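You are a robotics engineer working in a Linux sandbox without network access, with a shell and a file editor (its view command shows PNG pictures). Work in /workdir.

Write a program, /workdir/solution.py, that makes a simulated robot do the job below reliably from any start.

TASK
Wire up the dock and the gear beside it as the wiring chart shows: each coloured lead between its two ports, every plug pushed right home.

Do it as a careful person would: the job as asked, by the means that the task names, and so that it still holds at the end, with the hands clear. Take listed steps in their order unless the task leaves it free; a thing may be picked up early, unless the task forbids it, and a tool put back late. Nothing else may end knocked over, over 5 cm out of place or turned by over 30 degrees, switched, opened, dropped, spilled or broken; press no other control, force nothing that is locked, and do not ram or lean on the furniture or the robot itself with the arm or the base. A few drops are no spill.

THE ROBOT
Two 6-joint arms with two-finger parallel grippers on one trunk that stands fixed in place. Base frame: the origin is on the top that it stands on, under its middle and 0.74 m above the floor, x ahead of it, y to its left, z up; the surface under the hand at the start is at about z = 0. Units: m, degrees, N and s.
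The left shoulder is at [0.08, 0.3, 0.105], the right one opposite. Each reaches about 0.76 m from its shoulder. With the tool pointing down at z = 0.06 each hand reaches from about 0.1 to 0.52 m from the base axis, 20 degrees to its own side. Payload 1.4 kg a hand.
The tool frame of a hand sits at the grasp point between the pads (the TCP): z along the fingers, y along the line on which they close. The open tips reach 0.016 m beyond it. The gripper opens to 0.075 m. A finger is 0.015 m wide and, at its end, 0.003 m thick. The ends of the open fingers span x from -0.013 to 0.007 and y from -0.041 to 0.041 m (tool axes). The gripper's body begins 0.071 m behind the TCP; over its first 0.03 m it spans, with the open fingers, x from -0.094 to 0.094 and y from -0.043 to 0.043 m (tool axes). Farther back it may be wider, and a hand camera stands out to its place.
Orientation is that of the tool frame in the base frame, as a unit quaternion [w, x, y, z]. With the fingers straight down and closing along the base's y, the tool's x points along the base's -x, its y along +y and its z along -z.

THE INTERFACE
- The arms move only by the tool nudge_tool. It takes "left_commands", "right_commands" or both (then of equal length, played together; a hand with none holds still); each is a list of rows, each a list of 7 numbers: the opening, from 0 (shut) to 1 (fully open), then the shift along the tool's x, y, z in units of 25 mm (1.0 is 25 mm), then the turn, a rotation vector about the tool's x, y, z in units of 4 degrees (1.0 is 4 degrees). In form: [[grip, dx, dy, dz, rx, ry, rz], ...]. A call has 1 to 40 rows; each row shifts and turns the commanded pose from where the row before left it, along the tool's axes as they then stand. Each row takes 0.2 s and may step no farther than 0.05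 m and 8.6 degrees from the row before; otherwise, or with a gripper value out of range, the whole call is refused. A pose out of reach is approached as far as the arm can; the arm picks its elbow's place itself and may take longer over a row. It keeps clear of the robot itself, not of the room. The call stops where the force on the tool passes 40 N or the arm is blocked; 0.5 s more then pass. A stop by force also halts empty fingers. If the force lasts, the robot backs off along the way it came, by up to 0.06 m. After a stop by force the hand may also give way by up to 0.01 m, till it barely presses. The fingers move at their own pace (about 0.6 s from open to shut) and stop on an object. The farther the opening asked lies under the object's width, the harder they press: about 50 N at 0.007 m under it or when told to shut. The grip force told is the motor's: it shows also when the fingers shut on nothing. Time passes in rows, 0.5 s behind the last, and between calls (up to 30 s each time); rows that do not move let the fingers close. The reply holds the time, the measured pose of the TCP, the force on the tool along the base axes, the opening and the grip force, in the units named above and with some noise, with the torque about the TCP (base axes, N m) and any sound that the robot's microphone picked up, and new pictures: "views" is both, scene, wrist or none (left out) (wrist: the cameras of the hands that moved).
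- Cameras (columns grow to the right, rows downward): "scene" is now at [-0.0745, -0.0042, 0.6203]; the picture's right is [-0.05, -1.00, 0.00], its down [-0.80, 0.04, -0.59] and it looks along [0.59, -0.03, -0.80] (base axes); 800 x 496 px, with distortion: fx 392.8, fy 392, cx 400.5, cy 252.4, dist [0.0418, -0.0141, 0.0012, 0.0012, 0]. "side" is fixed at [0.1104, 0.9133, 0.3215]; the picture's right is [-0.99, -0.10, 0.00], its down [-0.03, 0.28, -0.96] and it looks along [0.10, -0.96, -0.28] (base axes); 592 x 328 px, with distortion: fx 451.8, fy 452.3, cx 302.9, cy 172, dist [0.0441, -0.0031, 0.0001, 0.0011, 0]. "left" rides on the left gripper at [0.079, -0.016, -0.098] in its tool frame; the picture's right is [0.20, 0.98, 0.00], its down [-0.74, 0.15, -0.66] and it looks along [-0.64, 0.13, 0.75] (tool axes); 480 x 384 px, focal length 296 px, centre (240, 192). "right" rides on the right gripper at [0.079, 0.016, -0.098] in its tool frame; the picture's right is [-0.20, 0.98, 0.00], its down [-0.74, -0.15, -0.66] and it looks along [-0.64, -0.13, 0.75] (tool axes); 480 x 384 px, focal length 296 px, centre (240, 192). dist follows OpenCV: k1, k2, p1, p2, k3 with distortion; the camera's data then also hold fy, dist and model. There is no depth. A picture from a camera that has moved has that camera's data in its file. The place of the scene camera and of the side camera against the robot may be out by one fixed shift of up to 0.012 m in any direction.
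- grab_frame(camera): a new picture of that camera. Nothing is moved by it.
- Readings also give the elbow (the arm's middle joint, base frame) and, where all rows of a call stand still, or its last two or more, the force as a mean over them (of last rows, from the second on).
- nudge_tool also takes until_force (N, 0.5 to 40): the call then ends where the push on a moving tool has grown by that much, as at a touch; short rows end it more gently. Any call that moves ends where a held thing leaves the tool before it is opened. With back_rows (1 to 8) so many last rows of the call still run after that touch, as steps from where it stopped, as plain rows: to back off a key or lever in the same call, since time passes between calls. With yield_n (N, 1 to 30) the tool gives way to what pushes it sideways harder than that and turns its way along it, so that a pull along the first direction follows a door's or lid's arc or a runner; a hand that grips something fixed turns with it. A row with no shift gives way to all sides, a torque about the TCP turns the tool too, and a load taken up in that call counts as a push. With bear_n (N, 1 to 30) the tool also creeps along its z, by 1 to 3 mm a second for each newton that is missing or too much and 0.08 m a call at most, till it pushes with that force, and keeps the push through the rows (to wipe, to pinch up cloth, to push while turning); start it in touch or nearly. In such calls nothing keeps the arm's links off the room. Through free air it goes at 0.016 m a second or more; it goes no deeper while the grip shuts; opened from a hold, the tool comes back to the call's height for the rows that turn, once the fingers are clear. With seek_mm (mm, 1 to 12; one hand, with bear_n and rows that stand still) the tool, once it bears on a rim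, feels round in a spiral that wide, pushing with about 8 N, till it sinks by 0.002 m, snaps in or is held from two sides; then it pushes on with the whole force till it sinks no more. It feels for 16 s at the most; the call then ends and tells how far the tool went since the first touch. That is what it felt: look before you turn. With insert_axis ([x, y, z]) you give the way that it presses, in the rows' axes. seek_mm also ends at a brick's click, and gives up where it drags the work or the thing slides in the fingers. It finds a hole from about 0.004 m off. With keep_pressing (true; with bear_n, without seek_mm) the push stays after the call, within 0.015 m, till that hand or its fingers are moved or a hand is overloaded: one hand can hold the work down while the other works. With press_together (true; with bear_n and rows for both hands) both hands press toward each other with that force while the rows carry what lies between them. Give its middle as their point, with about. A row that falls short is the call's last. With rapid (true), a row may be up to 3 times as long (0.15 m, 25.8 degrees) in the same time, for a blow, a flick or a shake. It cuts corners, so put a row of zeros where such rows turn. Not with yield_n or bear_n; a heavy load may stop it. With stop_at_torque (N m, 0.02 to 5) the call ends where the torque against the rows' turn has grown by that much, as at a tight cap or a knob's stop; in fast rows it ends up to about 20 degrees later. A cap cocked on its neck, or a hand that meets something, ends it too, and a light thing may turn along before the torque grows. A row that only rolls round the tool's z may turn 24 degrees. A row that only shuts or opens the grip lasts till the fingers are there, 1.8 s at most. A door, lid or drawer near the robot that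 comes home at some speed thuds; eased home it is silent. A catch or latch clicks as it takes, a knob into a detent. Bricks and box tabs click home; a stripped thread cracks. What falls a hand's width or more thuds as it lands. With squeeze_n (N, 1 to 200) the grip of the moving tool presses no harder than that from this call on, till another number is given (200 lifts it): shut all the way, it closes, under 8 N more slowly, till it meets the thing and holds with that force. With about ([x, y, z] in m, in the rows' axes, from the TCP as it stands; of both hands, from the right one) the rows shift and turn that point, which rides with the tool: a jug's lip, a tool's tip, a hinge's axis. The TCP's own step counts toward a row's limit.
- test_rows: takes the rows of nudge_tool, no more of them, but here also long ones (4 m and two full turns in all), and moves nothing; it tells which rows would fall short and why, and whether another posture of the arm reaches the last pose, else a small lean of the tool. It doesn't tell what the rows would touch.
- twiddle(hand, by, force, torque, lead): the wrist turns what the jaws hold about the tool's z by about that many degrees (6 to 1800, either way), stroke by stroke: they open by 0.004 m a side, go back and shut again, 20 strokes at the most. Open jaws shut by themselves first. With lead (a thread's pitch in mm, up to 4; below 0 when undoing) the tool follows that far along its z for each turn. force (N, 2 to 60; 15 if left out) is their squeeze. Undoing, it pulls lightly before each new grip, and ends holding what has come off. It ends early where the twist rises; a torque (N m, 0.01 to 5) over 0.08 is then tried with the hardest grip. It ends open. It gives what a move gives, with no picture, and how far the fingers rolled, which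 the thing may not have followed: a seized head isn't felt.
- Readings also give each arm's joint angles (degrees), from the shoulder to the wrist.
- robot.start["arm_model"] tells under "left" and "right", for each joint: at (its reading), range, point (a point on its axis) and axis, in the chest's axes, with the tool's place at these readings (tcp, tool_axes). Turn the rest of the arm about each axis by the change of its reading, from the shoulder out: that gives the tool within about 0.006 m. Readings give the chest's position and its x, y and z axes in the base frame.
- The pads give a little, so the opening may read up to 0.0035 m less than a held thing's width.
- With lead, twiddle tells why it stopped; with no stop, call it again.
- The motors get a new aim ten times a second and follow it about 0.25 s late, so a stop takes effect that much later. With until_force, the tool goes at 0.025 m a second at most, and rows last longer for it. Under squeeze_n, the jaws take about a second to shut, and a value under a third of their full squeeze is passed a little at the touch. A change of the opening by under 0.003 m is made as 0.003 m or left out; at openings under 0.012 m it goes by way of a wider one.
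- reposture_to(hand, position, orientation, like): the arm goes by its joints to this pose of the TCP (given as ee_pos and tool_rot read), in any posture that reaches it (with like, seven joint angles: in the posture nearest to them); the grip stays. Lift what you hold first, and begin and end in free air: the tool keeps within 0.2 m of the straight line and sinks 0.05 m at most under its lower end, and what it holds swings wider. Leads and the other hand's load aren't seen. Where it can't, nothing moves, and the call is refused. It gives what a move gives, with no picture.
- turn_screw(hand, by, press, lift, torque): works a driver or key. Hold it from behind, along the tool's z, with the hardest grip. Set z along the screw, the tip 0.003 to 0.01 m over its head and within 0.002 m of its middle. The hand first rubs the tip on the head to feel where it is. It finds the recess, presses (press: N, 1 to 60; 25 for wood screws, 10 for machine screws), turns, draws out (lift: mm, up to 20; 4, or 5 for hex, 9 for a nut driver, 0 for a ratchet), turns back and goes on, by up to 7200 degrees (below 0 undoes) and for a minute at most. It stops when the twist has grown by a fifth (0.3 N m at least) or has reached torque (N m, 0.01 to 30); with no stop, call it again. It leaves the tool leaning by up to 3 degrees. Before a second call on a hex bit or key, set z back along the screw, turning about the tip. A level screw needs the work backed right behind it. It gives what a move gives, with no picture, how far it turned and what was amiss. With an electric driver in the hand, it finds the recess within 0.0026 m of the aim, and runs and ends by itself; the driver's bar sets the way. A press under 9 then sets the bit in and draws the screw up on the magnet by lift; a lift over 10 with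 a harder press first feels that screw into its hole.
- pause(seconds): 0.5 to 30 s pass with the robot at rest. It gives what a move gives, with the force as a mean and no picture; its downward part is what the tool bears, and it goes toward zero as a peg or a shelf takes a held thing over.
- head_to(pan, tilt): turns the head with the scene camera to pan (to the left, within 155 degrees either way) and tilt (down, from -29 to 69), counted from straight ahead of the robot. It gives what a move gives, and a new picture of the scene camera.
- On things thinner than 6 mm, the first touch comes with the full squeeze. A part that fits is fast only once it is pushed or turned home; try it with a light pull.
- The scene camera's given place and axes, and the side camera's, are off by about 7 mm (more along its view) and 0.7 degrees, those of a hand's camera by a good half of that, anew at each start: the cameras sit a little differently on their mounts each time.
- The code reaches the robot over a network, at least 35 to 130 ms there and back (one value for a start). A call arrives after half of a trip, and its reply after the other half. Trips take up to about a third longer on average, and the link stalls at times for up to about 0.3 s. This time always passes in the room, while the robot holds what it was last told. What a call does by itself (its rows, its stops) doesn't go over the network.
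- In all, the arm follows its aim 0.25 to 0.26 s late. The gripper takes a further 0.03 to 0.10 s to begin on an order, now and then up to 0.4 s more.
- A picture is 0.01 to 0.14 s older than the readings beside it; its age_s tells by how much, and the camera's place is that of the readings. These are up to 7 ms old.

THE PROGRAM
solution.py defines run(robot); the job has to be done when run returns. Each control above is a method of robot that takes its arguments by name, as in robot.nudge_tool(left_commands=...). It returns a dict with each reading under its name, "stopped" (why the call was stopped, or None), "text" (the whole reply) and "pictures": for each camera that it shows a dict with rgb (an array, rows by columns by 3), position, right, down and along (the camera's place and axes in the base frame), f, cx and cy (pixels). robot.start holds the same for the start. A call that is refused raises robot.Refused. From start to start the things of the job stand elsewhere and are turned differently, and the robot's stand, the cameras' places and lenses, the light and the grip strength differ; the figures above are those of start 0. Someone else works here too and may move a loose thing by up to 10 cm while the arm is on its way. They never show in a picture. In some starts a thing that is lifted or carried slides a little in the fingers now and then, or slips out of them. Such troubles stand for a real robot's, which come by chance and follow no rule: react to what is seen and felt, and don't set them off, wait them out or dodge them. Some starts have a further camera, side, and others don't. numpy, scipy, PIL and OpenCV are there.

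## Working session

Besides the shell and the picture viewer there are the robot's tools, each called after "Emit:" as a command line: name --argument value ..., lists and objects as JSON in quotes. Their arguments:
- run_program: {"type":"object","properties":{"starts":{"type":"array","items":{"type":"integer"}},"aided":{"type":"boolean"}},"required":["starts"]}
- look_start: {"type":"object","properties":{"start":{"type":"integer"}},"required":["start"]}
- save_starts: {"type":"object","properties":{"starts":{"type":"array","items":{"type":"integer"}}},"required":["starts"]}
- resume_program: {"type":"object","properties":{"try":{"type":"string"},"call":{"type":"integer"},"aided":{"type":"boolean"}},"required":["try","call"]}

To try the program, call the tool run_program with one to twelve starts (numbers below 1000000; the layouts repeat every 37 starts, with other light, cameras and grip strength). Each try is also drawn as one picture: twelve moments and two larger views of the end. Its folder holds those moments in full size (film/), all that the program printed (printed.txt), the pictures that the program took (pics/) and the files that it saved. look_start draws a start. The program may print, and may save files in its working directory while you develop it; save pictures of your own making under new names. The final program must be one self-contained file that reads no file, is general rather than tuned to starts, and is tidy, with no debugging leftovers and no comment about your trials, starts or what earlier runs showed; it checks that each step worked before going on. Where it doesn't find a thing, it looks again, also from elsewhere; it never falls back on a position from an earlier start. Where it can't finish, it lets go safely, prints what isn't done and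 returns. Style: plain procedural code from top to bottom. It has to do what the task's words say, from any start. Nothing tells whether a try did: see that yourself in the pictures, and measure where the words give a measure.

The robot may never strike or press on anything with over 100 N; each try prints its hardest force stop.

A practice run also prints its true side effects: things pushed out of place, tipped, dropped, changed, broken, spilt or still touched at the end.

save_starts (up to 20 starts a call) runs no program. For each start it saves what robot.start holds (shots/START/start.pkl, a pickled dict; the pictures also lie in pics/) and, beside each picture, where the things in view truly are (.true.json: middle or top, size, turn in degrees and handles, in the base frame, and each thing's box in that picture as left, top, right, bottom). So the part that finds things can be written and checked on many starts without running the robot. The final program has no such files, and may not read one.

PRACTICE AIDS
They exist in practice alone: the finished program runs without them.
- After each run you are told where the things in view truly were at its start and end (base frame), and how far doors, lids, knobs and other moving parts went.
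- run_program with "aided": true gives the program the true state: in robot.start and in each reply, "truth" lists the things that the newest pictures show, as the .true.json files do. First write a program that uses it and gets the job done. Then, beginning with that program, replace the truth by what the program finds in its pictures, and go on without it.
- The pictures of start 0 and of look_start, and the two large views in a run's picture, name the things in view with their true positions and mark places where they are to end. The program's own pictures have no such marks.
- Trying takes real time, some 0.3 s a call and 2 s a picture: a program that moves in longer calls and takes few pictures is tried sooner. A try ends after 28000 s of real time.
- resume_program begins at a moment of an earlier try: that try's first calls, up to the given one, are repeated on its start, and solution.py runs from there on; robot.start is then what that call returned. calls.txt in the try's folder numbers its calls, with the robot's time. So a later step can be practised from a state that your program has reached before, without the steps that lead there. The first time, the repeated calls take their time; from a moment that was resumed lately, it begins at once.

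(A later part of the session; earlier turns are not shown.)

```bash
cd /workdir; cat src/a_head.py src/b_geom.py src/h_plug.py src/i_move.py src/j_find.py
```

```text
from itertools import islice, product

import numpy as np
import cv2
from scipy.optimize import least_squares, linear_sum_assignment
from scipy.spatial.distance import cdist

HANDS = ('left', 'right')
S = {}


# ---------------------------------------------------------------- geometry

def rot(v):
    return cv2.Rodrigues(np.array(v, float))[0]


def turn_of(R):
    """Rotation vector of a rotation matrix."""
    v = np.array([R[2, 1] - R[1, 2], R[0, 2] - R[2, 0], R[1, 0] - R[0, 1]]) / 2
    s, c = np.linalg.norm(v), (np.trace(R) - 1) / 2
    return v * np.arctan2(s, c) / s if s > 1e-7 else cv2.Rodrigues(np.ascontiguousarray(R))[0].ravel()


def frame(p=(0, 0, 0), R=np.eye(3)):
    T = np.eye(4)
    T[:3, :3], T[:3, 3] = R, p
    return T


def inv(T):
    return frame(-T[:3, :3].T @ T[:3, 3], T[:3, :3].T)


def apply(T, points):
    return np.asarray(points) @ T[:3, :3].T + T[:3, 3]


def moved(T, x):
    """T shifted by x[:3] and turned about its own origin by x[3:], both in the outer frame."""
    return frame(T[:3, 3] + x[:3], rot(x[3:6]) @ T[:3, :3])


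def shifted(T, dx=0., dy=0., dz=0.):
    return frame(T[:3, 3] + [dx, dy, dz], T[:3, :3])


def gap(A, B):
    """The shift and turn that take A to B."""
    return np.r_[B[:3, 3] - A[:3, 3], turn_of(B[:3, :3] @ A[:3, :3].T)]


def about(axis, degrees):
    return rot(np.eye(3)[axis] * np.radians(degrees))


def tool_rot(yaw, tilt):
    """Fingers down, leaning forward by tilt, with forward turned to the heading yaw."""
    return about(2, yaw) @ about(1, -tilt) @ np.diag([-1., 1, -1])


def heading(v):
    return np.degrees(np.arctan2(v[1], v[0]))


def wrap(degrees):
    return (degrees + 180) % 360 - 180


def pose_read(reply, hand):
    w, *v = reply[hand + '_tool_rot']
    n = np.linalg.norm(v)
    return frame(reply[hand + '_ee_pos'], rot(np.array(v) / max(n, 1e-9) * 2 * np.arctan2(n, w)))


def camera_read(pic):
    u, _, v = np.linalg.svd(np.array([pic['right'], pic['down'], pic['along']], float).T)
    return frame(pic['position'], u @ v)


def project(pic, C, points):
    c = (np.reshape(points, (-1, 3)) - C[:3, 3]) @ C[:3, :3]
    n = c[:, :2] / np.maximum(c[:, 2:], 1e-3)
    if 'dist' in pic:
        k1, k2, p1, p2, k3 = pic['dist']
        n = np.clip(n, -1.6, 1.6)
        x, y = n.T
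        r = x * x + y * y
        n = np.c_[x * k + 2 * p1 * x * y + p2 * (r + 2 * x * x), y * k + p1 * (r + 2 * y * y) + 2 * p2 * x * y]
    return n * [pic['f'], pic.get('fy', pic['f'])] + [pic['cx'] - .5, pic['cy'] - .5]


# ---------------------------------------------------------------- plugs in pictures
# A plug's frame lies in the middle of its body's front: x toward the tip, y across its width.

PLUGS = {  # the body's length, width and height, and the length of the tip
    'audio': (.028, .012, .012, .014), 'usb': (.028, .018, .012, .009), 'lan': (.028, .016, .014, .013), 'dc': (.028, .013, .013, .010)}
COLOURS = ('green', 'blue', 'red', 'yellow', 'black', 'purple')
INKS = np.array([[52, 31, 48], [57, 48, 29], [26, 57, 59], [6, 11, 46], [65, 66, 69], [36, 51, 28]])  # what each takes of red, green and blue
WOOD = np.array([171., 135, 82])
ROUNDING, RELIEF = .002, (.010, .0048, .003)
GLOBE = np.array([rot(v)[2] for v in np.random.default_rng(0).normal(size=(80, 3)) * 2])
RING = np.array([[0, np.cos(a), np.sin(a)] for a in np.arange(10) * np.pi / 5])


def plug_size(colour):
    return PLUGS[PORTS[S['wiring'][colour][0]][2]]


def colour_maps(pic):
    """For each lead's colour, how surely each pixel shows it, from 0 to 1. The desk's wood sets the white balance."""
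    if 'maps' not in pic:
        rgb = pic['rgb'].astype(np.float32)
        r, g, b = rgb[::4, ::4].reshape(-1, 3).T
        wood = (r > g) & (g > b) & (r - b > .3 * r) & (r - b < .68 * r) & (g > .6 * r) & (r > 70) & (r < 250)
        desk = np.median(np.c_[r, g, b][wood], 0) if wood.sum() > 200 else WOOD
        r, g, b = np.moveaxis(rgb * np.float32(np.clip(WOOD / desk * desk[1] / WOOD[1], .85, 1.2)), 2, 0)
        top = np.maximum(np.maximum(r, g), b) + 12
        glare = np.clip((rgb[..., :2].min(2) - 235) / 80, 0, 1)
        tints = {'green': ((g - np.maximum(r, b)) / top, .14, .3), 'blue': (np.minimum(b - r, 3 * (g - r) + 10) / top - (b <= g), .16, .36),
                 'red': ((r - g - abs(g - b)) / top, .27, .45), 'yellow': ((np.minimum(r, g) - b) / top + glare, .45, .24),
                 'purple': ((np.minimum(r, b) - g) / top, .1, .26)}
        maps = pic['maps'] = {colour: np.clip((tint - half) / span + .5, 0, 1) for colour, (tint, half, span) in tints.items()}
        warmth = 2 * r - b
        shade = np.percentile(warmth[::4, ::4].ravel()[wood], 12) if wood.sum() > 200 else 150
        around = cv2.morphologyEx(cv2.blur(warmth, (3, 3)), cv2.MORPH_CLOSE, np.ones((17, 17) if 'dist' in pic else (51, 51)))
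        limit = .44 * shade + .22 * np.maximum(around, shade)
        dark = (1 - np.maximum(warmth, g) / limit) / .7
        if 'dist' not in pic:  # from close by, a shadow is as brown as the wood and a black lead is not
            brown = cv2.GaussianBlur((r - b) / top, (0, 0), .6)
            dark = np.minimum(dark, (.86 - brown / (np.median(brown[::4, ::4].ravel()[wood]) if wood.sum() > 200 else .5)) / .3)
            dark = cv2.morphologyEx(dark, cv2.MORPH_OPEN, np.ones((3, 3)))
        maps['black'] = np.clip(dark + .5, 0, 1) * (1 - np.max(list(maps.values()), 0))
    return pic['maps']


def hull_distance(points, pixels):
    """Distance of each pixel from the convex hull of the points, below zero inside."""
    P = points[cv2.convexHull(np.float32(points), returnPoints=False).ravel()]
    edge = np.roll(P, -1, 0) - P
    length = np.hypot(*edge.T) + 1e-9
    ex, ey = edge.T / length
    dx, dy = pixels[:, :1] - P[:, 0], pixels[:, 1:] - P[:, 1]
    out, along = (dx * ey - dy * ex).max(1), dx * ex + dy * ey
    return np.where(out > 0, np.sqrt(((dx * ey - dy * ex) ** 2 + (along - np.clip(along, 0, length)) ** 2).min(1)), out)


def plug_distances(pic, C, P, size, pixels):
    """Distance of each pixel from the plug's body and from its strain relief, and the pixels to a metre there."""
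    length, width, height = size[:3]
    scale = pic['f'] / max((apply(P, [-length / 2, 0, 0]) - C[:3, 3]) @ C[:3, 2], .03)
    core = CORNERS * (np.array([length, width, height]) / 2 - ROUNDING) - [length / 2, 0, 0]
    cone = np.r_[RING * RELIEF[1] - [length, 0, 0], RING * RELIEF[2] - [length + RELIEF[0], 0, 0]]
    seen = project(pic, C, apply(P, np.r_[core, cone]))
    return hull_distance(seen[:8], pixels) - ROUNDING * scale, hull_distance(seen[8:], pixels), scale


def fit_plug(pic, C, colour, P0, spread, hidden=None):
    """Fits the plug's outline to the picture, from P0 and with the given spread of its six freedoms along its level axes."""
    size, shown, free = plug_size(colour), colour_maps(pic)[colour], np.flatnonzero(spread)
    x, level = np.zeros(len(free)), frame(P0[:3, 3], about(2, heading(P0[:, 0])))

    def pose(x):
        return level @ moved(inv(level) @ P0, np.eye(6)[:, free] @ x)
    for band in (.005, .002):
        P = pose(x)
        box = project(pic, C, apply(P, CORNERS * [.028, .016, .014] - [.018, 0, 0]))
        (u0, v0), (u1, v1) = np.int32(np.clip([box.min(0), box.max(0)], 0, np.array(shown.shape[::-1]) - 1))
        stride = 2 if (u1 - u0) * (v1 - v0) * band > 15 else 1
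        pixels = np.mgrid[u0:u1 + 1:stride, v0:v1 + 1:stride].reshape(2, -1).T
        body, relief, scale = plug_distances(pic, C, P, size, pixels)
        cord = project(pic, C, apply(P, np.r_[RING * .004 - [size[0] + RELIEF[0], 0, 0], RING * .008 - [size[0] + .026, 0, 0]]))
        near = abs(np.minimum(body, relief)) < band * scale + 1
        use = near & (hull_distance(cord, pixels) > 0)
        if hidden is not None:
            use &= ~hidden[pixels[:, 1], pixels[:, 0]]
        if use.sum() < 20:
            return None
        pixels, seen, soft = pixels[use], shown[pixels[use, 1], pixels[use, 0]], max(.6, band * scale / 8)

        def misses(x):
            body, relief, _ = plug_distances(pic, C, pose(x), size, pixels)
            return np.r_[(.5 - .5 * np.tanh((np.minimum(body, relief) + .4) / soft / 2) - seen) * stride, x / np.array(spread)[free]]
        fit = least_squares(misses, x, x_scale=np.array([.001] * 3 + [.03] * 3)[free], xtol=1e-3, ftol=1e-3, max_nfev=12)
        x = fit.x
    return dict(P=pose(x), miss=np.abs(fit.fun[:len(seen)]).mean() / stride, share=use.sum() / near.sum())


def finger_mask(hand, near_only=False):
    """The pixels of the hand's newest picture that its fingers cover."""
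    pic, C = S['pic'][hand], S['mount'][hand]
    pieces = [p for p in finger_pieces(S['reply'][hand + '_width']) if not near_only or p[:, 1].sum() * C[1, 3] > 0]
    mask = outline_mask(pic['rgb'].shape, [project(pic, C, p) for p in pieces]) > .2
    mask[255:] = True
    return cv2.dilate(np.uint8(mask), np.ones((3, 3))) > 0


# ---------------------------------------------------------------- moving
# S['q'] holds the joints as they read, S['aim'] the joints as they were last commanded.

STIFFNESS = np.array([250., 400., 300., 13., 9., 9.])  # N m per radian
GIVE = .0001  # how far the arm bends, unseen by its motors, in m per N
OPEN = .075


def note(reply):
    S['reply'] = reply
    S['pic'].update(reply['pictures'])
    heard = ' '.join(line for line in reply['text'].split('\n') if line.startswith('heard'))
    S['snaps'] += heard.count('snap') + heard.count('click')
    S['stops'] += bool(reply['stopped'])
    if 'pop' in heard:
        S['popped'], S['snapped'] = True, set()
    for hand in HANDS:
        S['q'][hand] = joints_read(reply, hand)
    return reply


def tool(hand):
    return tool_at(hand, S['q'][hand])


def opening(hand):
    return S['reply'][hand + '_width']


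def force(hand):
    return S['base'][:3, :3] @ S['reply'][hand + '_contact_force']


def row_between(A, B, grip):
    d = inv(A) @ B
    return [float(v) for v in (grip, *d[:3, 3] / .025, *np.degrees(turn_of(d[:3, :3])) / 4)]


def follow(hand, joints, width=None, step=.04, hold=0, look=False, **options):
    """Moves through these joint readings, evenly in the joints from one to the next; true if nothing stopped it."""
    grip = S['grip'][hand] = S['grip'][hand] if width is None else min(1., width / OPEN)
    q, rows = S['aim'][hand], []
    for goal in joints:
        count, excess = 0, 2
        while excess > 1:
            count = int(count * excess) + 1
            poses = [forward(S['told'][hand], q + (goal - q) * s)[0] for s in np.linspace(0, 1, count + 1)]
            part = [row_between(A, B, grip) for A, B in zip(poses, poses[1:])]
            excess = max(max(np.linalg.norm(r[1:4]) * .025 / step, np.linalg.norm(r[4:]) * 4 / 8) for r in part)
        rows, q = rows + part, goal
    rows += [[float(grip), 0, 0, 0, 0, 0, 0]] * max(hold, 2 * look)
    S['aim'][hand] = q
    while rows:
        part, rows = rows[:40], rows[40:]
        reply = note(S['robot'].nudge_tool(**{hand + '_commands': part}, views='wrist' if look and not rows else 'none', **options))
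        if 'out of reach' in reply['text']:
            S['refused'][hand].append(q)
        if reply['stopped'] or 'out of reach' in reply['text']:
            S['aim'][hand] = S['q'][hand]
            return False
    return True


def robot_allows(hand, q):
    """False if the robot has refused to go to these joints, or says that it would: it keeps its hands well off its feet."""
    if any(np.abs(q - other).max() < .06 for other in S['refused'][hand]):
        return False
    if np.linalg.norm(arm_balls(hand, q, OPEN, False)[0][:-10, :2] - S['arm'][hand]['points'][0, :2], axis=1).min() > .135:
        return True
    high = np.r_[q[0], np.radians([10, 90, 80]), q[4:]]
    poses = [forward(S['told'][hand], joints)[0] for joints in np.r_[np.linspace(S['aim'][hand], high, 5), np.linspace(high, q, 4)[1:]]]
    rows = [row_between(A, B, .5) for A, B in zip(poses, poses[1:])]
    try:
        return f'{len(rows)} (row' not in S['robot'].test_rows(**{hand + '_commands': rows})['text']
    except S['robot'].Refused:
        return True


def line_joints(hand, A, B, q):
    """Joint readings along the straight way from A to B, or None if a part of it is out of reach."""
    d, joints = gap(A, B), []
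    count = int(max(np.linalg.norm(d[:3]) / .035, np.linalg.norm(d[3:]) / .13)) + 1
    for s in np.linspace(0, 1, count + 1)[1:]:
        q = joints_for(hand, moved(A, d * s), q, 0)
        if q is None:
            return None
        joints.append(q)
    return joints


def slide(hand, T, **options):
    """Moves the tool straight to T."""
    joints = line_joints(hand, tool_at(hand, S['aim'][hand]), T, S['aim'][hand])
    return joints is not None and follow(hand, joints, **options)


def creep(hand, T, **options):
    """A short step to T that carries on the last move, and allows for the lag of the joints after that."""
    q = joints_for(hand, T, S['q'][hand], 0)
    return q is not None and np.linalg.norm(force(hand)) < 14 and follow(hand, [q + np.clip(S['aim'][hand] - S['q'][hand], -.02, .02)], **options)


def travel(hand, q, width=None, **options):
    """Goes to the joints q on a way that is clear."""
    way = None if q is None else find_way(hand, S['aim'][hand], q, max(opening(hand), width or 0))
    return way is not None and follow(hand, way, width, **options)


def anchor(hand):
    """Repeats the commanded pose as an absolute order, so that it is known exactly."""
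    T = forward(S['told'][hand], S['aim'][hand])[0]
    v = turn_of(T[:3, :3])
    angle = np.linalg.norm(v)
    try:
        note(S['robot'].reposture_to(hand=hand, position=T[:3, 3].tolist(), like=np.degrees(np.insert(S['aim'][hand], 2, 0)).tolist(),
                                     orientation=np.r_[np.cos(angle / 2), v / angle * np.sin(angle / 2)].tolist()))
    except S['robot'].Refused:
        pass


def begin(robot):
    start = robot.start
    S.update(robot=robot, base=np.eye(4), arm={}, cal={}, mount={}, tips={}, pic={}, q={}, load={}, grip=dict.fromkeys(HANDS, 1.))
    S.update(home=set(), snapped=set(), snaps=0, stops=0, popped=False)
    S['told'] = {hand: load_arm(start, hand) for hand in HANDS}
    S['told mount'] = {hand: inv(pose_read(start, hand)) @ camera_read(start['pictures'][hand]) for hand in HANDS}
    S['fixes'], S['touches'], S['refused'] = ({hand: [] for hand in HANDS} for _ in range(3))
    S['tip sightings'] = {hand: ([], []) for hand in HANDS}
    note(start)
    S['aim'] = dict(S['q'])


def place_row(row):
    S['base'] = inv(frame([row[0], row[1], 0], rot([0, 0, row[2]])))
    for hand in HANDS:
        use_calibration(hand, np.zeros(len(CAL_SPREAD)))


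# ---------------------------------------------------------------- finding the loose plugs

def solid_mask(pic, C, hands):
    """The pixels that show the devices, the plugs that are in, the wall, the robot's pole and feet, or these arms."""
    plugged = [[-.04, PORTS[n][3] - .009, .022, 0, PORTS[n][3] + .009, .038] for n in S['home']]
    mask, outlines = np.zeros(pic['rgb'].shape[:2], np.uint8), []
    for box in np.r_[BOXES[:8].clip([-1, -1, 0] * 2), np.reshape(plugged, (-1, 6))]:
        for share in np.arange(4) / 4:
            low, size = box[:3], box[3:] - box[:3]
            corners = low + ((CORNERS + 1) / [2, 8, 2] + [0, share, 0]) * np.minimum(size, [.15, 1, 1])
            if ((corners - C[:3, 3]) @ C[:3, 2]).min() > .01:
                outlines.append(project(pic, C, corners))
    balls = [(c, r - .008) for c, r in zip(*fixed_balls())]
    for hand in hands:
        balls += [(c, max(r - .01, .012)) for c, r in zip(*arm_balls(hand, S['q'][hand], opening(hand)))]
    for side in (-.3, .3):
        plate = apply(S['base'], CORNERS * [.045, .11, 0] + [.06, side, 0])
        if ((plate - C[:3, 3]) @ C[:3, 2]).min() > .01:
            outlines.append(project(pic, C, plate))
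    for centre, radius in balls:
        if (centre - C[:3, 3]) @ C[:3, 2] > radius + .02:
            outlines.append(project(pic, C, centre + radius * GLOBE))
    for points in outlines:
        cv2.fillConvexPoly(mask, cv2.convexHull(np.int32(np.clip(points, -4000, 4000))), 1)
    return mask > 0


def make_view(pic, C, hidden, low, high, cell):
    """A picture with its camera's pose, and for each cell of a map of the desk from low to high the pixel that shows it."""
    xs, ys = np.arange(low[0], high[0], cell), np.arange(low[1], high[1], cell)
    points = np.dstack([*np.meshgrid(xs, ys, indexing='ij'), np.full((len(xs), len(ys)), .006)])
    pixels = np.float32(project(pic, C, points).reshape(len(xs), len(ys), 2))
    pixels[((points - C[:3, 3]) @ C[:3, 2] < .03) | (points[..., 1] < WALL_Y)] = -9
    desk = (points[..., 0] < .005) | (points[..., 1] > DEVICES['speaker'][0]) | (points[..., 1] < DEVICES['power unit'][1])
    return dict(pic=pic, C=C, hidden=hidden, low=np.array(low), cell=cell, pixels=pixels,
                seen=cv2.remap(np.float32(~hidden), pixels, None, cv2.INTER_NEAREST) * desk)


def desk_map(view, colour):
    return cv2.remap(colour_maps(view['pic'])[colour], view['pixels'], None, cv2.INTER_LINEAR)


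def plug_template(size, angle, smear, cell, half):
    """Weights that reward the colour on a plug that lies at this angle, and punish it around the plug."""
    length, width, height = size[:3]
    ends = np.array([[1, 1], [1, -1], [-1, 1], [-1, -1]])

    def drawn(*parts):
        mask = np.zeros((2 * half + 1,) * 2, np.uint8)
        for points, high in parts:
            points = np.array(points) @ about(2, angle)[:2, :2].T
            points = np.r_[points + smear * high / 2, points - smear * high / 2][:, ::-1] / cell + half
            cv2.fillConvexPoly(mask, cv2.convexHull(np.int32(points * 16)), 1, cv2.LINE_8, 4)
        return mask
    rear = -length / 2
    body = drawn((ends * [length / 2 - .002, width / 2 - .002], height * .8))
    relief = drawn(([[rear, .003], [rear, -.003], [rear - .01, .0012], [rear - .01, -.0012]], .004)) & ~body
    ring = drawn((ends * [length / 2 + .008, width / 2 + .005], height)) & ~drawn(
        (ends * [length / 2 + .001, width / 2 + .0005], height), (ends * [.01, .005] + [rear - .008, 0], .008))
    front = drawn((ends * [.004, .004] + [length / 2 + .006, 0], 0)) & ring
    return np.float32(.75 * body / body.sum() + .25 * relief / max(relief.sum(), 1) - .8 * ring / ring.sum() - .2 * front / max(front.sum(), 1))


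def lying(place, angle, size, roll=0):
    """The pose of a plug that lies on the desk with the middle of its body at this place."""
    height = ROUNDING + np.abs(about(0, roll)[2, 1:]) @ (np.array(size[1:3]) / 2 - ROUNDING)
    return frame([place[0], place[1], height], about(2, angle) @ about(0, roll)) @ frame([size[0] / 2, 0, 0])


def roll_of(P):
    return np.degrees(np.arctan2(P[2, 1], P[2, 2]))


def middle(P):
    return apply(P, [-.014, 0, 0])


def trace_cord(view, colour, P, steps=20):
    """Points along the cord from the plug on, 8 mm apart, and how clearly a thin line of its colour shows at each."""
    shown, at, angle, points, marks = colour_maps(view['pic'])[colour], apply(P, [-.038, 0, 0])[:2], np.radians(heading(-P[:, 0])), [], []
    for _ in range(steps):
        angles = angle + np.radians(np.arange(-40, 41, 5))
        ways = np.c_[np.cos(angles), np.sin(angles)]
        spots = at + ways[:, None, None] * np.array([.004, .008, .012, .016])[:, None, None] + (ways @ [[0, 1], [-1, 0]])[:, None, None] * np.c_[[0, -.007, .007]]
        pixels = project(view['pic'], view['C'], np.insert(spots, 2, .003, axis=3))
        seen = cv2.remap(shown, np.float32(pixels)[None], None, cv2.INTER_LINEAR).reshape(len(angles), 4, 3).mean(1)
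        ridge = seen[:, 0] - .5 * seen[:, 1:].mean(1) - .5 * seen[:, 1:].max(1)
        best = np.argmax(ridge - .25 * (angles - angle) ** 2)
        at, angle = at + .008 * ways[best], angles[best]
        points.append(at)
        marks.append(ridge[best])
    return np.array(points), np.array(marks)


def find_plugs(view, colour, most=8):
    """The plugs of this colour that lie in the view, the surest first."""
    size, cell, C = plug_size(colour), view['cell'], view['C']
    half, reach = round(.036 / cell), round(.008 / cell)
    shown = np.pad(desk_map(view, colour), half + reach)
    blobs, found = cv2.GaussianBlur(shown, (0, 0), .004 / cell), []
    blobs = (blobs - np.maximum(0, 2 * cv2.GaussianBlur(shown, (0, 0), .014 / cell) - .7))[half + reach:-half - reach, half + reach:-half - reach]
    blobs *= view['seen']
    hidden = view['hidden'] | (cv2.blur(np.max([colour_maps(view['pic'])[c] for c in COLOURS if c not in (colour, 'black')], 0), (3, 3)) > .5)
    for _ in range(most):
        _, peak, _, (j, i) = cv2.minMaxLoc(blobs)
        if peak < .35:
            break
        cv2.circle(blobs, (j, i), round(.014 / cell), 0, -1)
        place = view['low'] + np.array([i, j]) * cell
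        smear, best = (place - C[:2, 3]) / (C[2, 3] - .006), (-1,)
        for angle in range(0, 360, 15):
            scores = cv2.matchTemplate(shown[i:i + 2 * (half + reach) + 1, j:j + 2 * (half + reach) + 1], plug_template(size, angle, smear, cell, half), cv2.TM_CCORR)
            _, score, _, at = cv2.minMaxLoc(scores)
            best = max(best, (score, angle, at))
        if best[0] > .35:
            P = lying(place + (np.array(best[2][::-1]) - reach) * cell, best[1], size)
            fit = fit_plug(view['pic'], C, colour, P, (.005, .005, 0, 0, 0, .2), hidden)
            if fit:
                cord, marks = trace_cord(view, colour, fit['P'])
                sure = best[0] - 1.5 * fit['miss'] + .4 * min(marks[:6].mean(), .6) - .5 * max(0, .8 - fit['share'])
                found.append(dict(colour=colour, P=fit['P'], sure=sure, cord=cord, marks=marks, view=view, hidden=hidden))
    found = sorted([plug for plug in found if plug['sure'] > .35], key=lambda plug: -plug['sure'])
    return [plug for n, plug in enumerate(found) if all(np.linalg.norm(middle(plug['P']) - middle(other['P'])) > .014 for other in found[:n])]


def rolled_pose(plug, held):
    """How a plug lies that its twisted cord may have rolled, given the wrong width that a grip on it has read."""
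    view, P, size = plug['view'], plug['P'], plug_size(plug['colour'])
    edgewise, poses = abs(held + .001 - size[2]) < .001, [(np.inf, P)]
    for roll in (0, 30, -30, 45) + (-45, 60, -60) * (size[1] > size[2]) + (90,) * int(edgewise):
        fit = fit_plug(view['pic'], view['C'], plug['colour'], lying(middle(P), heading(P[:, 0]), size, roll), (.005, .005, 0, 0, 0, .2), plug['hidden'])
        poses += [(fit['miss'] * (1 if roll else 1.2 if edgewise else .85), fit['P'])] if fit else []
    return min(poses, key=lambda pose: pose[0])[1]


def covered(view, points, colours):
    """How surely each of these places shows a lead of one of the colours."""
    pixels = project(view['pic'], view['C'], points)
    return np.max([sample(colour_maps(view['pic'])[colour], pixels) for colour in colours], 0) * ~sample(view['hidden'], pixels)


def crossings(plug):
    """How far behind the body's front other leads lie on the plug or on the first part of its cord, as a list of distances."""
    P, size = plug['P'], plug_size(plug['colour'])
    backs, others = np.arange(-size[3], .1, .0005), [colour for colour in COLOURS if colour != plug['colour']]
    spine = np.r_[apply(P, [[size[3], 0, 0], [-size[0] - RELIEF[0], 0, 0]])[:, :2], plug['cord']]
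    marks = np.r_[-size[3], size[0] + RELIEF[0] + .008 * np.arange(len(spine) - 1)]
    heights = np.interp(backs, [-size[3], 0, size[0], size[0] + RELIEF[0], .06], [.009, size[2], size[2], .008, .004])
    points = np.c_[np.interp(backs, marks, spine[:, 0]), np.interp(backs, marks, spine[:, 1]), heights]
    over_tip = covered(plug['view'], points, [colour for colour in others if colour != 'black'])
    on_top = np.where(backs < .002, over_tip, covered(plug['view'], points, others)) > .6
    return backs[1:-1][on_top[2:] & on_top[1:-1] & on_top[:-2]]


def crowding(plug):
    """The area, in square millimetres, of cords and other plugs that lie where the fingers come down beside the plug."""
    view, P, size = plug['view'], plug['P'], plug_size(plug['colour'])
    points = apply(P, [(x, side * (size[1] / 2 + y), .003 - size[2] / 2) for x in np.arange(-.028, -.006, .001)
                       for y in np.arange(.001, .009, .001) for side in (1, -1)])
    body, relief, scale = plug_distances(view['pic'], view['C'], P, size, project(view['pic'], view['C'], points))
    outside = np.minimum(body, relief) > .002 * scale + 1
    others = covered(view, points, [colour for colour in COLOURS if colour not in (plug['colour'], 'black')])
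    return int((np.maximum(others, covered(view, points, [plug['colour'], 'black']) * outside) > .65).sum())


def read_chart(pic, C):
    """The two ports of each colour, from the twelve wires that leave the chart's drawing of the devices; None if they aren't clearly seen."""
    ys, readings = np.arange(.21, -.31, -.001), []
    for z in np.arange(.175, .235, .003):
        pixels = project(pic, C, np.c_[np.full(len(ys), .19 + .3 * (z - .1)), ys, np.full(len(ys), z)])
        line = cv2.blur(cv2.remap(pic['rgb'], np.float32(pixels)[None], None, cv2.INTER_LINEAR).astype(np.float32), (3, 1))
        ink = 1 - line[0] / (cv2.morphologyEx(line, cv2.MORPH_CLOSE, np.ones((1, 19)))[0] + 1)
        depth = ink.max(1)
        wires = np.flatnonzero((depth == cv2.dilate(depth[None], np.ones((1, 15)))[0]) & (depth > .22))
        wires = wires[(np.diff(wires, prepend=3) > 7) & (wires < len(ys) - 10)]
        for first in range(len(wires) - len(PORTS) + 1):
            unlike = cdist(ink[wires[first:first + len(PORTS)]], np.repeat(INKS, 2, 0), 'cosine')
            ports, ends = linear_sum_assignment(unlike)
            pairs = np.sort(np.argsort(ends).reshape(-1, 2)).tolist()
            if unlike[ports, ends].max() < .04 and all(PORTS[a][2] == PORTS[b][2] for a, b in pairs):
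                readings.append(pairs)
    best = max(readings, key=readings.count, default=None)
    return dict(zip(COLOURS, best)) if readings.count(best) >= max(3, .7 * len(readings)) else None
```

```bash
cd /workdir; cat src/k_ready.py src/l_plan.py src/m_take.py
```

```text
# ---------------------------------------------------------------- getting ready: the row, the chart and the hands' errors

PARKS = (  # outward bearing, lean and elbow, each kind leaving another part of the desk in view
    ((15, -32, 80), (0, -32, 80)), ((100, 10, 85), (70, 0, 85), (-40, -25, 95), (-20, -25, 95)), ((-45, -25, 95), (-20, -25, 95)))


def park(hand, variant=0):
    """Raises the arm out of the scene camera's view as far as the room lets it."""
    for bearing, lean, elbow in PARKS[variant % 3] + PARKS[0]:
        q = np.radians([-bearing, lean, elbow, 80, 90, 0])
        if np.abs(q - S['aim'][hand]).max() < .02:
            return True
        if clearance(hand, q, OPEN) > .012 and travel(hand, q, OPEN):
            anchor(hand)
            return True
    return False


def look_round(pan, tilt):
    """A picture from the scene camera, and that camera's pose."""
    pic = note(S['robot'].head_to(pan=float(pan), tilt=float(tilt)))['pictures']['scene']
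    return pic, S['base'] @ camera_read(pic)


def row_bearing():
    return heading(apply(inv(S['base']), [0, -.05, 0]))


def locate_row():
    best, score = find_row(S['pic']['scene'])
    for pan, tilt in ((0, 50), (-20, 50), (20, 50), (0, 42)):
        if score > .52:
            break
        best, score = max((best, score), find_row(look_round(pan, tilt)[0]), key=lambda found: found[1])
    place_row(best)
    return score > .4


def learn_wiring():
    for variant, (turn, tilt) in enumerate(((0, 40), (8, 32), (-8, 45), (0, 25), (15, 40), (-15, 35))):
        for hand in HANDS:
            park(hand, variant // 3)
        S['wiring'] = read_chart(*look_round(row_bearing() + turn, tilt))
        if S['wiring']:
            return True
    return False


def survey_row(hand):
    """Calibrates the hand from views of the fronts and of its own fingertips."""
    shoulder = S['arm'][hand]['points'][0, 1]
    centre = np.clip(shoulder + (-.05 if hand == 'left' else .05), -.33, .17)
    views = ((-.17, 0, .08, 0, 20), (-.11, .1, .07, 0, 25), (-.11, 0, .07, 30, 28), (-.07, -.05, .055, 0, 40), (-.11, -.1, .07, -25, 25),
             (-.11, -.1, .07, 50, 25), (-.13, .05, .07, -15, 25), (-.12, -.2, .07, 10, 25), (-.12, .15, .07, -10, 25), (-.09, .03, .06, 10, 33))
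    known = False
    for x, y, z, yaw, tilt in views:
        q = joints_for(hand, frame([x, centre + y, z], tool_rot(yaw, tilt)))
        if q is not None and clearance(hand, q, OPEN) > .025 and travel(hand, q, OPEN, look=True):
            known = sight_fingers(hand)
            sight_row(hand, True)
        if known and len(S['fixes'][hand]) >= 5:
            break
    return len(S['fixes'][hand]) >= 2


def bare_spots(view, radius, own=None):
    """The places of the view's map with nothing but desk, or the lead of the colour own, within this radius."""
    taken = np.max([desk_map(view, colour) for colour in COLOURS if colour != own], 0) > .4
    if own:
        taken &= cv2.dilate(desk_map(view, own), np.ones((3, 3))) < .5
        taken |= cv2.GaussianBlur(desk_map(view, own), (0, 0), .005 / view['cell']) > .6
    room = cv2.distanceTransform(np.uint8(np.pad(~taken & (view['seen'] > 0), 1)), cv2.DIST_L2, 3)[1:-1, 1:-1] * view['cell']
    return view['low'] + np.argwhere(room > radius) * view['cell']


def touch_desk(hand, view, near):
    """Sets the shut fingertips down on a bare spot near this place, to learn the height of the desk."""
    spots, shoulder = bare_spots(view, .028), S['arm'][hand]['points'][0, :2]
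    for spot in spots[np.argsort(np.linalg.norm(spots - near, axis=1))[:3000:150]]:
        T = frame([*spot, .016], tool_rot(heading(spot - shoulder), 0))
        q = joints_for(hand, shifted(T, dz=.025))
        if q is not None and clearance(hand, q, .004) > .015 and travel(hand, q, .004):
            break
    else:
        return
    slide(hand, shifted(T, dz=.01), hold=3)
    free, pressed = force(hand)[2], []
    for height in np.arange(.008, -.016, -.002):
        if not slide(hand, shifted(T, dz=height), hold=3):
            break
        pressed.append((force(hand)[2] - free, S['q'][hand]))
        if pressed[-1][0] > 11:
            S['touches'][hand].append((S['q'][hand], [0, 0, .016], -pressed[-1][0] * GIVE))
            break
    slide(hand, shifted(T, dz=.04))
    calibrate(hand)


def get_ready():
    if not locate_row():
        return 'the row of devices was not found'
    for hand in HANDS:
        anchor(hand)
    if not learn_wiring():
        return 'the wiring chart could not be read'
    view = desk_view(0)
    for hand in HANDS:
        if not survey_row(hand):
            return f'the {hand} hand does not see the ports'
        shoulder = S['arm'][hand]['points'][0, 1]
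        for y in (.08, -.14):
            touch_desk(hand, view, (-.2, np.clip(shoulder + y * (1 if hand == 'left' else -1), -.45, .42)))
        park(hand)
    return None


def desk_view(variant):
    """The desk as the scene camera sees it with the arms out of the way."""
    park('left', variant)
    park('right', variant + variant // 3)
    pic, C = look_round(.6 * row_bearing() + (0, 15, -15, 0)[variant % 4], 60 - 4 * (variant % 2))
    return make_view(pic, C, solid_mask(pic, C, HANDS), (S['base'][0, 3] + .04, WALL_Y), (.1, .65), .002)


# ---------------------------------------------------------------- planning grips

GRIPS = ((45, .027), (47, .032), (38, .027), (30, .027))  # the tool's tilt, and how far its TCP lies behind the body's front
CORD = (.028, .004, .004, 0)


def reachable(hand, T, width, least=.003):
    """The joints for this pose if the arm is clear of things there, or None."""
    q = joints_for(hand, T)
    return q if q is not None and clearance(hand, q, width, -least - .005, loaded=False) > least and robot_allows(hand, q) else None


def grip_pose(P, width, back, tilt, roll=0., turn=0., above=.0012):
    """The tool's pose around a lying plug, opened to this width, with its lowest fingertip just above the desk."""
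    lean = about(2, heading(P[:, 0]) + turn) @ about(0, roll)
    R, tips, axis = lean @ tool_rot(0, tilt), FINGER[0] + [0, width / 2, 0], apply(P, [-back, 0, 0])
    lowest = (np.r_[tips, tips * [1, -1, 1]] @ R[2]).min()
    return frame(axis + lean[:, 2] * (above - lowest - axis[2]) / lean[2, 2], R)


def gripped(T, P):
    """Where the tool that shut at T holds a plug that lay at P: midway between the fingers and square to them."""
    L = inv(T) @ P
    ahead, across = L[:3, 0] * [1, 0, 1] / np.hypot(L[0, 0], L[2, 0]), [0, np.sign(L[1, 1]), 0]
    return frame(L[:3, 3] * [1, 0, 1], np.c_[ahead, across, np.cross(ahead, across)])


def over(T, height=.03):
    """The pose from which the tool comes down to T, in the plane between its fingers."""
    up = np.array([0, 0, 1]) - T[2, 1] * T[:3, 1]
    return shifted(T, *up * height)


def can_grip(hand, T, width, least=.003):
    return all(reachable(hand, pose, width, least) is not None for pose in (T, over(T)))


def port_pose(port, x=0., y=0., z=0.):
    return frame([x, PORTS[port][3] + y, PORT_Z + z])


def can_insert(hand, port, load, width, least=.003):
    return all(reachable(hand, port_pose(port, x, 0, z) @ inv(load), width, least) is not None for x, z in ((0, 0), (-.05, .015)))


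def serves(hand, port):
    return any(reachable(hand, port_pose(port, -.035, 0, .011) @ frame(R=tool_rot(0, tilt)), .02) is not None for tilt in (47, 32))


def free_ports(colour):
    return [port for port in S['wiring'][colour] if port not in S['home']]


def direct_plans(plug, P, hands=HANDS):
    """The grips with which one hand can take the plug from the desk straight into a port, the nearest hand and port first."""
    size, roll = plug_size(plug['colour']), roll_of(P)

    def stretch(hand, port):
        shoulder = S['arm'][hand]['points'][0]
        return abs(PORTS[port][3] - shoulder[1]) + .3 * np.linalg.norm(P[:3, 3] - shoulder) + .3 * abs(PORTS[port][3] - P[1, 3])
    for hand, port in sorted([(hand, port) for hand in hands for port in plug['ports']], key=lambda pair: stretch(*pair)):
        for tilt, back in GRIPS if abs(roll) < 50 else ():
            width = size[1] + .011
            T = grip_pose(P, size[1] + .004 if abs(roll) > 1 else width, back, tilt, .8 * roll)
            if can_grip(hand, T, width) and can_insert(hand, port, gripped(T, P), size[1] + .005, .0035):
                yield dict(hand=hand, port=port, T=T, width=width)
                break


def lifting_grips(hand, P, size, above=.0012):
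    """The grips from above with which the hand can take a plug or a cord, the plainest first."""
    options = [(abs(roll) + abs(tilt - 5) / 3 + (.011 - spare) * 2000, spare, roll, tilt, turn) for spare in (.011, .007) for turn in (0, 180)
               for roll in (0, 12, -12, 23, -23, 33, -33) for tilt in (5, 25, -20) if abs(roll) < 30 or size[1] < .015]
    for _, spare, roll, tilt, turn in sorted(options):
        width = size[1] * np.cos(np.radians(roll)) + size[2] * abs(np.sin(np.radians(roll))) / 2 + spare
        back = .014 + .008 * np.sin(np.radians(tilt)) * np.cos(np.radians(turn))
        T = grip_pose(P, size[1], back, tilt, roll, turn, max(min(above, .0012), above - size[1] * abs(np.sin(np.radians(roll)))))
        if can_grip(hand, T, width, .0015):
            yield T, width


def steps_needed(hand, plug, P):
    """0 if the hand can plug it in straight from the pose P, 1 if after a change of grip, 2 if it can only move it, else 3."""
    if any(direct_plans(plug, P, [hand])):
        return 0
    grips = list(islice(lifting_grips(hand, P, plug_size(plug['colour'])), 8))
    ahead = any(T[:3, 1] @ P[:3, 1] > 0 for T, _ in grips) and any(serves(hand, port) for port in plug['ports'])
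    return 1 if ahead else 2 if grips else 3


# ---------------------------------------------------------------- taking and moving loose plugs

def hand_view(hand, centre, reach):
    pic, C = S['pic'][hand], camera(hand)
    hidden = finger_mask(hand) | solid_mask(pic, C, [HANDS[hand == 'left']])
    return make_view(pic, C, hidden, centre[:2] - reach, centre[:2] + reach, .001)


def look_at(hand, place, yaw, variant=0, lift=0.):
    """Takes a picture of this place of the desk from close above, if possible along the heading yaw."""
    bearing = heading(place - S['arm'][hand]['points'][0])
    yaw, lift = bearing + np.clip(wrap(yaw - bearing), -95, 95), max(lift, .016 if S['home'] and place[0] > -.15 else 0)
    turns = np.roll([yaw, (yaw + bearing) / 2, bearing, 0, bearing + 50, bearing - 50], -variant).tolist()
    stances = ((10, .02, .05), (0, .01, .05), (15, .05, .07), (25, .075, .075), (-15, -.01, .065), (40, .11, .085))
    for aside in (0, .04, .08):
        for (tilt, ahead, z), turn in product(stances, turns + [bearing + 90, bearing - 90] * (aside > 0)):
            aim = apply(frame([place[0], place[1], z + lift], about(2, bearing)), [aside, 0, 0])
            T = frame(aim, about(2, turn)) @ frame([-ahead, 0, 0], tool_rot(0, tilt))
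            u, v = project(S['pic'][hand], T @ S['mount'][hand], place)[0]
            if (not aside or 50 < u < 430 and 40 < v < 200) and travel(hand, reachable(hand, T, OPEN, .008), OPEN, look=True):
                return hand_view(hand, place, .12 + lift)
    return None


def look_closely(hand, plug):
    """The plug as the hand's camera shows it from close by, or None if it isn't there."""
    for variant in (0, 1, 2):
        place = middle(plug['P'])
        view = look_at(hand, place, heading(plug['P'][:, 0]), variant)
        found = find_plugs(view, plug['colour']) if view else []
        if found:
            plug = {**plug, **max(found, key=lambda seen: min(seen['sure'], .7) - 6 * np.linalg.norm(middle(seen['P']) - place))}
            if np.linalg.norm(middle(plug['P']) - place) < .035 and plug['sure'] > .5:
                return plug
        elif variant:
            break
    S['absent'].append((plug['colour'], place))
    return None


def let_go(hand, width, rise=.03):
    """Opens the fingers to this width and lifts them off."""
    S['load'].pop(hand, None)
    follow(hand, [], width, hold=3)
    slide(hand, over(tool(hand), rise))


def take(hand, T, width):
    """Comes down to T with the fingers open and shuts them; gives the width of what they hold."""
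    if not travel(hand, joints_for(hand, over(T)), width, hold=1):
        return None
    if slide(hand, over(T, .006), hold=2, step=.012):
        creep(hand, T, hold=1)
    follow(hand, [], 0, hold=5)
    return opening(hand)


def fits(width, size):
    return width is not None and -.0023 < width - size < .0006


def bare_places(colour, view, near, beside_own=False):
    """Bare spots of the desk within the reach of the lead's cord, from the nearest on."""
    spots = bare_spots(view, .022, colour if beside_own else None)
    spots = spots[(spots[:, 0] < -.08) & (spots[:, 0] > -.33) & (spots[:, 1] < .5)]
    spots = spots[cdist(spots, [S['arm'][hand]['points'][0, :2] for hand in HANDS]).min(1) > .18]
    for port in S['home'].intersection(S['wiring'][colour]):
        spots = spots[np.linalg.norm(spots - [-.04, PORTS[port][3]], axis=1) < .28]
    while len(spots):
        spot = spots[np.argmin(np.linalg.norm(spots - near[:2], axis=1))]
        spots = spots[np.linalg.norm(spots - spot, axis=1) > .03]
        yield spot


def put_away(hand, colour, view):
    """Lays down whatever the hand still holds, on a bare spot if it can get to one."""
    ends = np.r_[FINGER[0], apply(S['load'][hand], [[.012, 0, -.003], [0, 0, -.007], [-.028, 0, -.007]])]
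    R = tool_rot(heading(tool(hand)[:, 1]) - 90, 38)
    for spot in islice(bare_places(colour, view, tool(hand)[:3, 3]), 20):
        T = frame([*spot, .002 - (ends @ R[2]).min()], R)
        if can_grip(hand, T, .025) and travel(hand, joints_for(hand, over(T))):
            slide(hand, T, step=.02)
            break
    else:
        slide(hand, shifted(tool(hand), dz=.012 - apply(tool(hand), ends)[:, 2].min()), step=.02)
    let_go(hand, .028)


def carry(hand, P, T, width, goal):
    """Grips the plug at T and sets it on the desk at goal, still held; true if that worked."""
    held, there = take(hand, T, width), goal @ inv(P) @ T
    if held is not None and held > .008:
        S['load'][hand] = inv(T) @ P
        if slide(hand, over(T, .025)) and travel(hand, joints_for(hand, over(there, .025))):
            return slide(hand, there, hold=1, step=.02) and opening(hand) > .008
        slide(hand, shifted(tool(hand), dz=T[2, 3] + .002 - tool(hand)[2, 3]))
    return False


def regrip_plan(hand, plug, view, crossed, crowded):
    """A grip from above, a better pose for the plug on the desk, and the direct plan from there; None if there are none."""
    colour, P, size = plug['colour'], plug['P'], plug_size(plug['colour'])
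    grips = [(T, width) for T, width in islice(lifting_grips(hand, P, size, .005 if crowded else .0012), 8) if T[:3, 1] @ P[:3, 1] > 0]
    if grips and any(serves(hand, port) for port in plug['ports']):
        spots = list(islice(bare_places(colour, view, apply(P, [.06, 0, 0]) if crossed else middle(P), True), 25))
        for spot in [middle(P)] * int(P[0, 3] < -.06 and not crossed and not crowded) + spots:
            for angle in sorted(range(-90, 91, 18), key=lambda angle: abs(wrap(angle - heading(P[:, 0])))):
                goal = lying(spot, angle, size)
                for plan in direct_plans(plug, goal, [hand]):
                    for T, width in grips:
                        if can_grip(hand, goal @ inv(P) @ T, width):
                            return T, width, goal, plan
    return None


def take_in_two_grips(hand, plug, T, width, goal, plan):
    """Moves the plug to goal, and changes the grip there with the fingers loosely round it, since its cord would swing it back."""
    if not carry(hand, plug['P'], T, width, goal):
        return None
    follow(hand, [], opening(hand) + .004, hold=2)
    slide(hand, shifted(plan['T'], dz=.0005), hold=2)
    creep(hand, plan['T'], hold=1)
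    follow(hand, [], 0, hold=3)
    return opening(hand)


def pass_on(hand, plug, view, tries):
    """Lays the plug nearer to its port, where a hand that serves this port can take it; gives its new pose, or None.
    Every second try turns it the other way round, since a curled cord swings it back. One that stands on edge is tipped over."""
    colour, size, roll = plug['colour'], plug_size(plug['colour']), abs(roll_of(plug['P']))
    P = lying(middle(plug['P']), heading(plug['P'][:, 0]), size)
    tip_over = frame([0, 0, .008], about(0, 45 * (-1) ** tries)) if roll > 50 else np.eye(4)
    grips = list(islice(lifting_grips(hand, P, size), 6))
    front = np.array([-.17, min([PORTS[port][3] for port in plug['ports']], key=lambda y: abs(y - P[1, 3]))])
    forward_angles, backward_angles = sorted(range(-90, 91, 30), key=abs), -np.sign(P[1, 0]) * np.array([90, 120, 150])
    for angles in ([backward_angles] if tries % 2 else []) + [forward_angles]:
        for spot, angle in product(islice(bare_places(colour, view, front), tries // 2, 80 if grips else 0), angles):
            goal = lying(spot, angle, size)
            for T, width in grips:
                if can_grip(hand, goal @ tip_over @ inv(P) @ T, width):
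                    if min(steps_needed(other, plug, goal) for other in HANDS) > (angles is backward_angles):
                        break
                    done = carry(hand, P, T, width, goal @ tip_over)
                    let_go(hand, width)
                    return goal if done else None
    return None


def pinches(hand, plug, behind):
    """Grips on a free stretch of the cord, if possible this far behind the body's front, with their distance from the plug's middle."""
    cord, marks, colour = plug['cord'], plug['marks'], plug['colour']
    zone = np.array([(x, y, 0) for x in np.arange(-.021, -.006, .002) for y in np.arange(-.01, .0101, .002)])
    for n in sorted(range(1, len(cord) - 1), key=lambda n: n + 30 * (.046 + .008 * n < behind) - 12 * min(marks[n], .5)):
        piece = lying(cord[n], heading(cord[n - 1] - cord[n + 1]), CORD)
        others = covered(plug['view'], apply(piece, zone), [other for other in COLOURS if other != colour])
        alike = covered(plug['view'], apply(piece, zone), [colour]) * (abs(zone[:, 1]) > .005)
        if marks[n - 1:n + 1].min() > .2 and np.maximum(others, alike).mean() < .08:
            for T, width in islice(lifting_grips(hand, piece, CORD, -.001), 3):
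                yield T, width, cord[n], .032 + .008 * n


def drag_cord(hand, plug, view, crossed_at):
    """Pinches the cord behind the plug and draws the plug out into the open; gives where the plug should then lie, or None."""
    colour, P = plug['colour'], plug['P']
    spots = [spot for spot in islice(bare_places(colour, view, apply(P, [-.08 - crossed_at, 0, 0]), True), 40)
             if np.linalg.norm(spot - middle(P)[:2]) > .045]
    for T, width, pinch, trail in islice(pinches(hand, plug, crossed_at + .014), 9):
        for spot in spots:
            way = (spot - middle(P)[:2]) / np.linalg.norm(spot - middle(P)[:2])
            there = shifted(T, *(spot + way * trail - pinch))
            if can_grip(hand, there, width) and reachable(hand, over(moved(T, gap(T, there) / 2), .01), width, .001) is not None:
                held = take(hand, T, width)
                done = held is not None and held > .0012 and slide(hand, over(T, .01)) and slide(hand, over(there, .01), step=.015)
                let_go(hand, .02)
                return lying(spot, heading(-way), plug_size(colour)) if done else P
    return None
```

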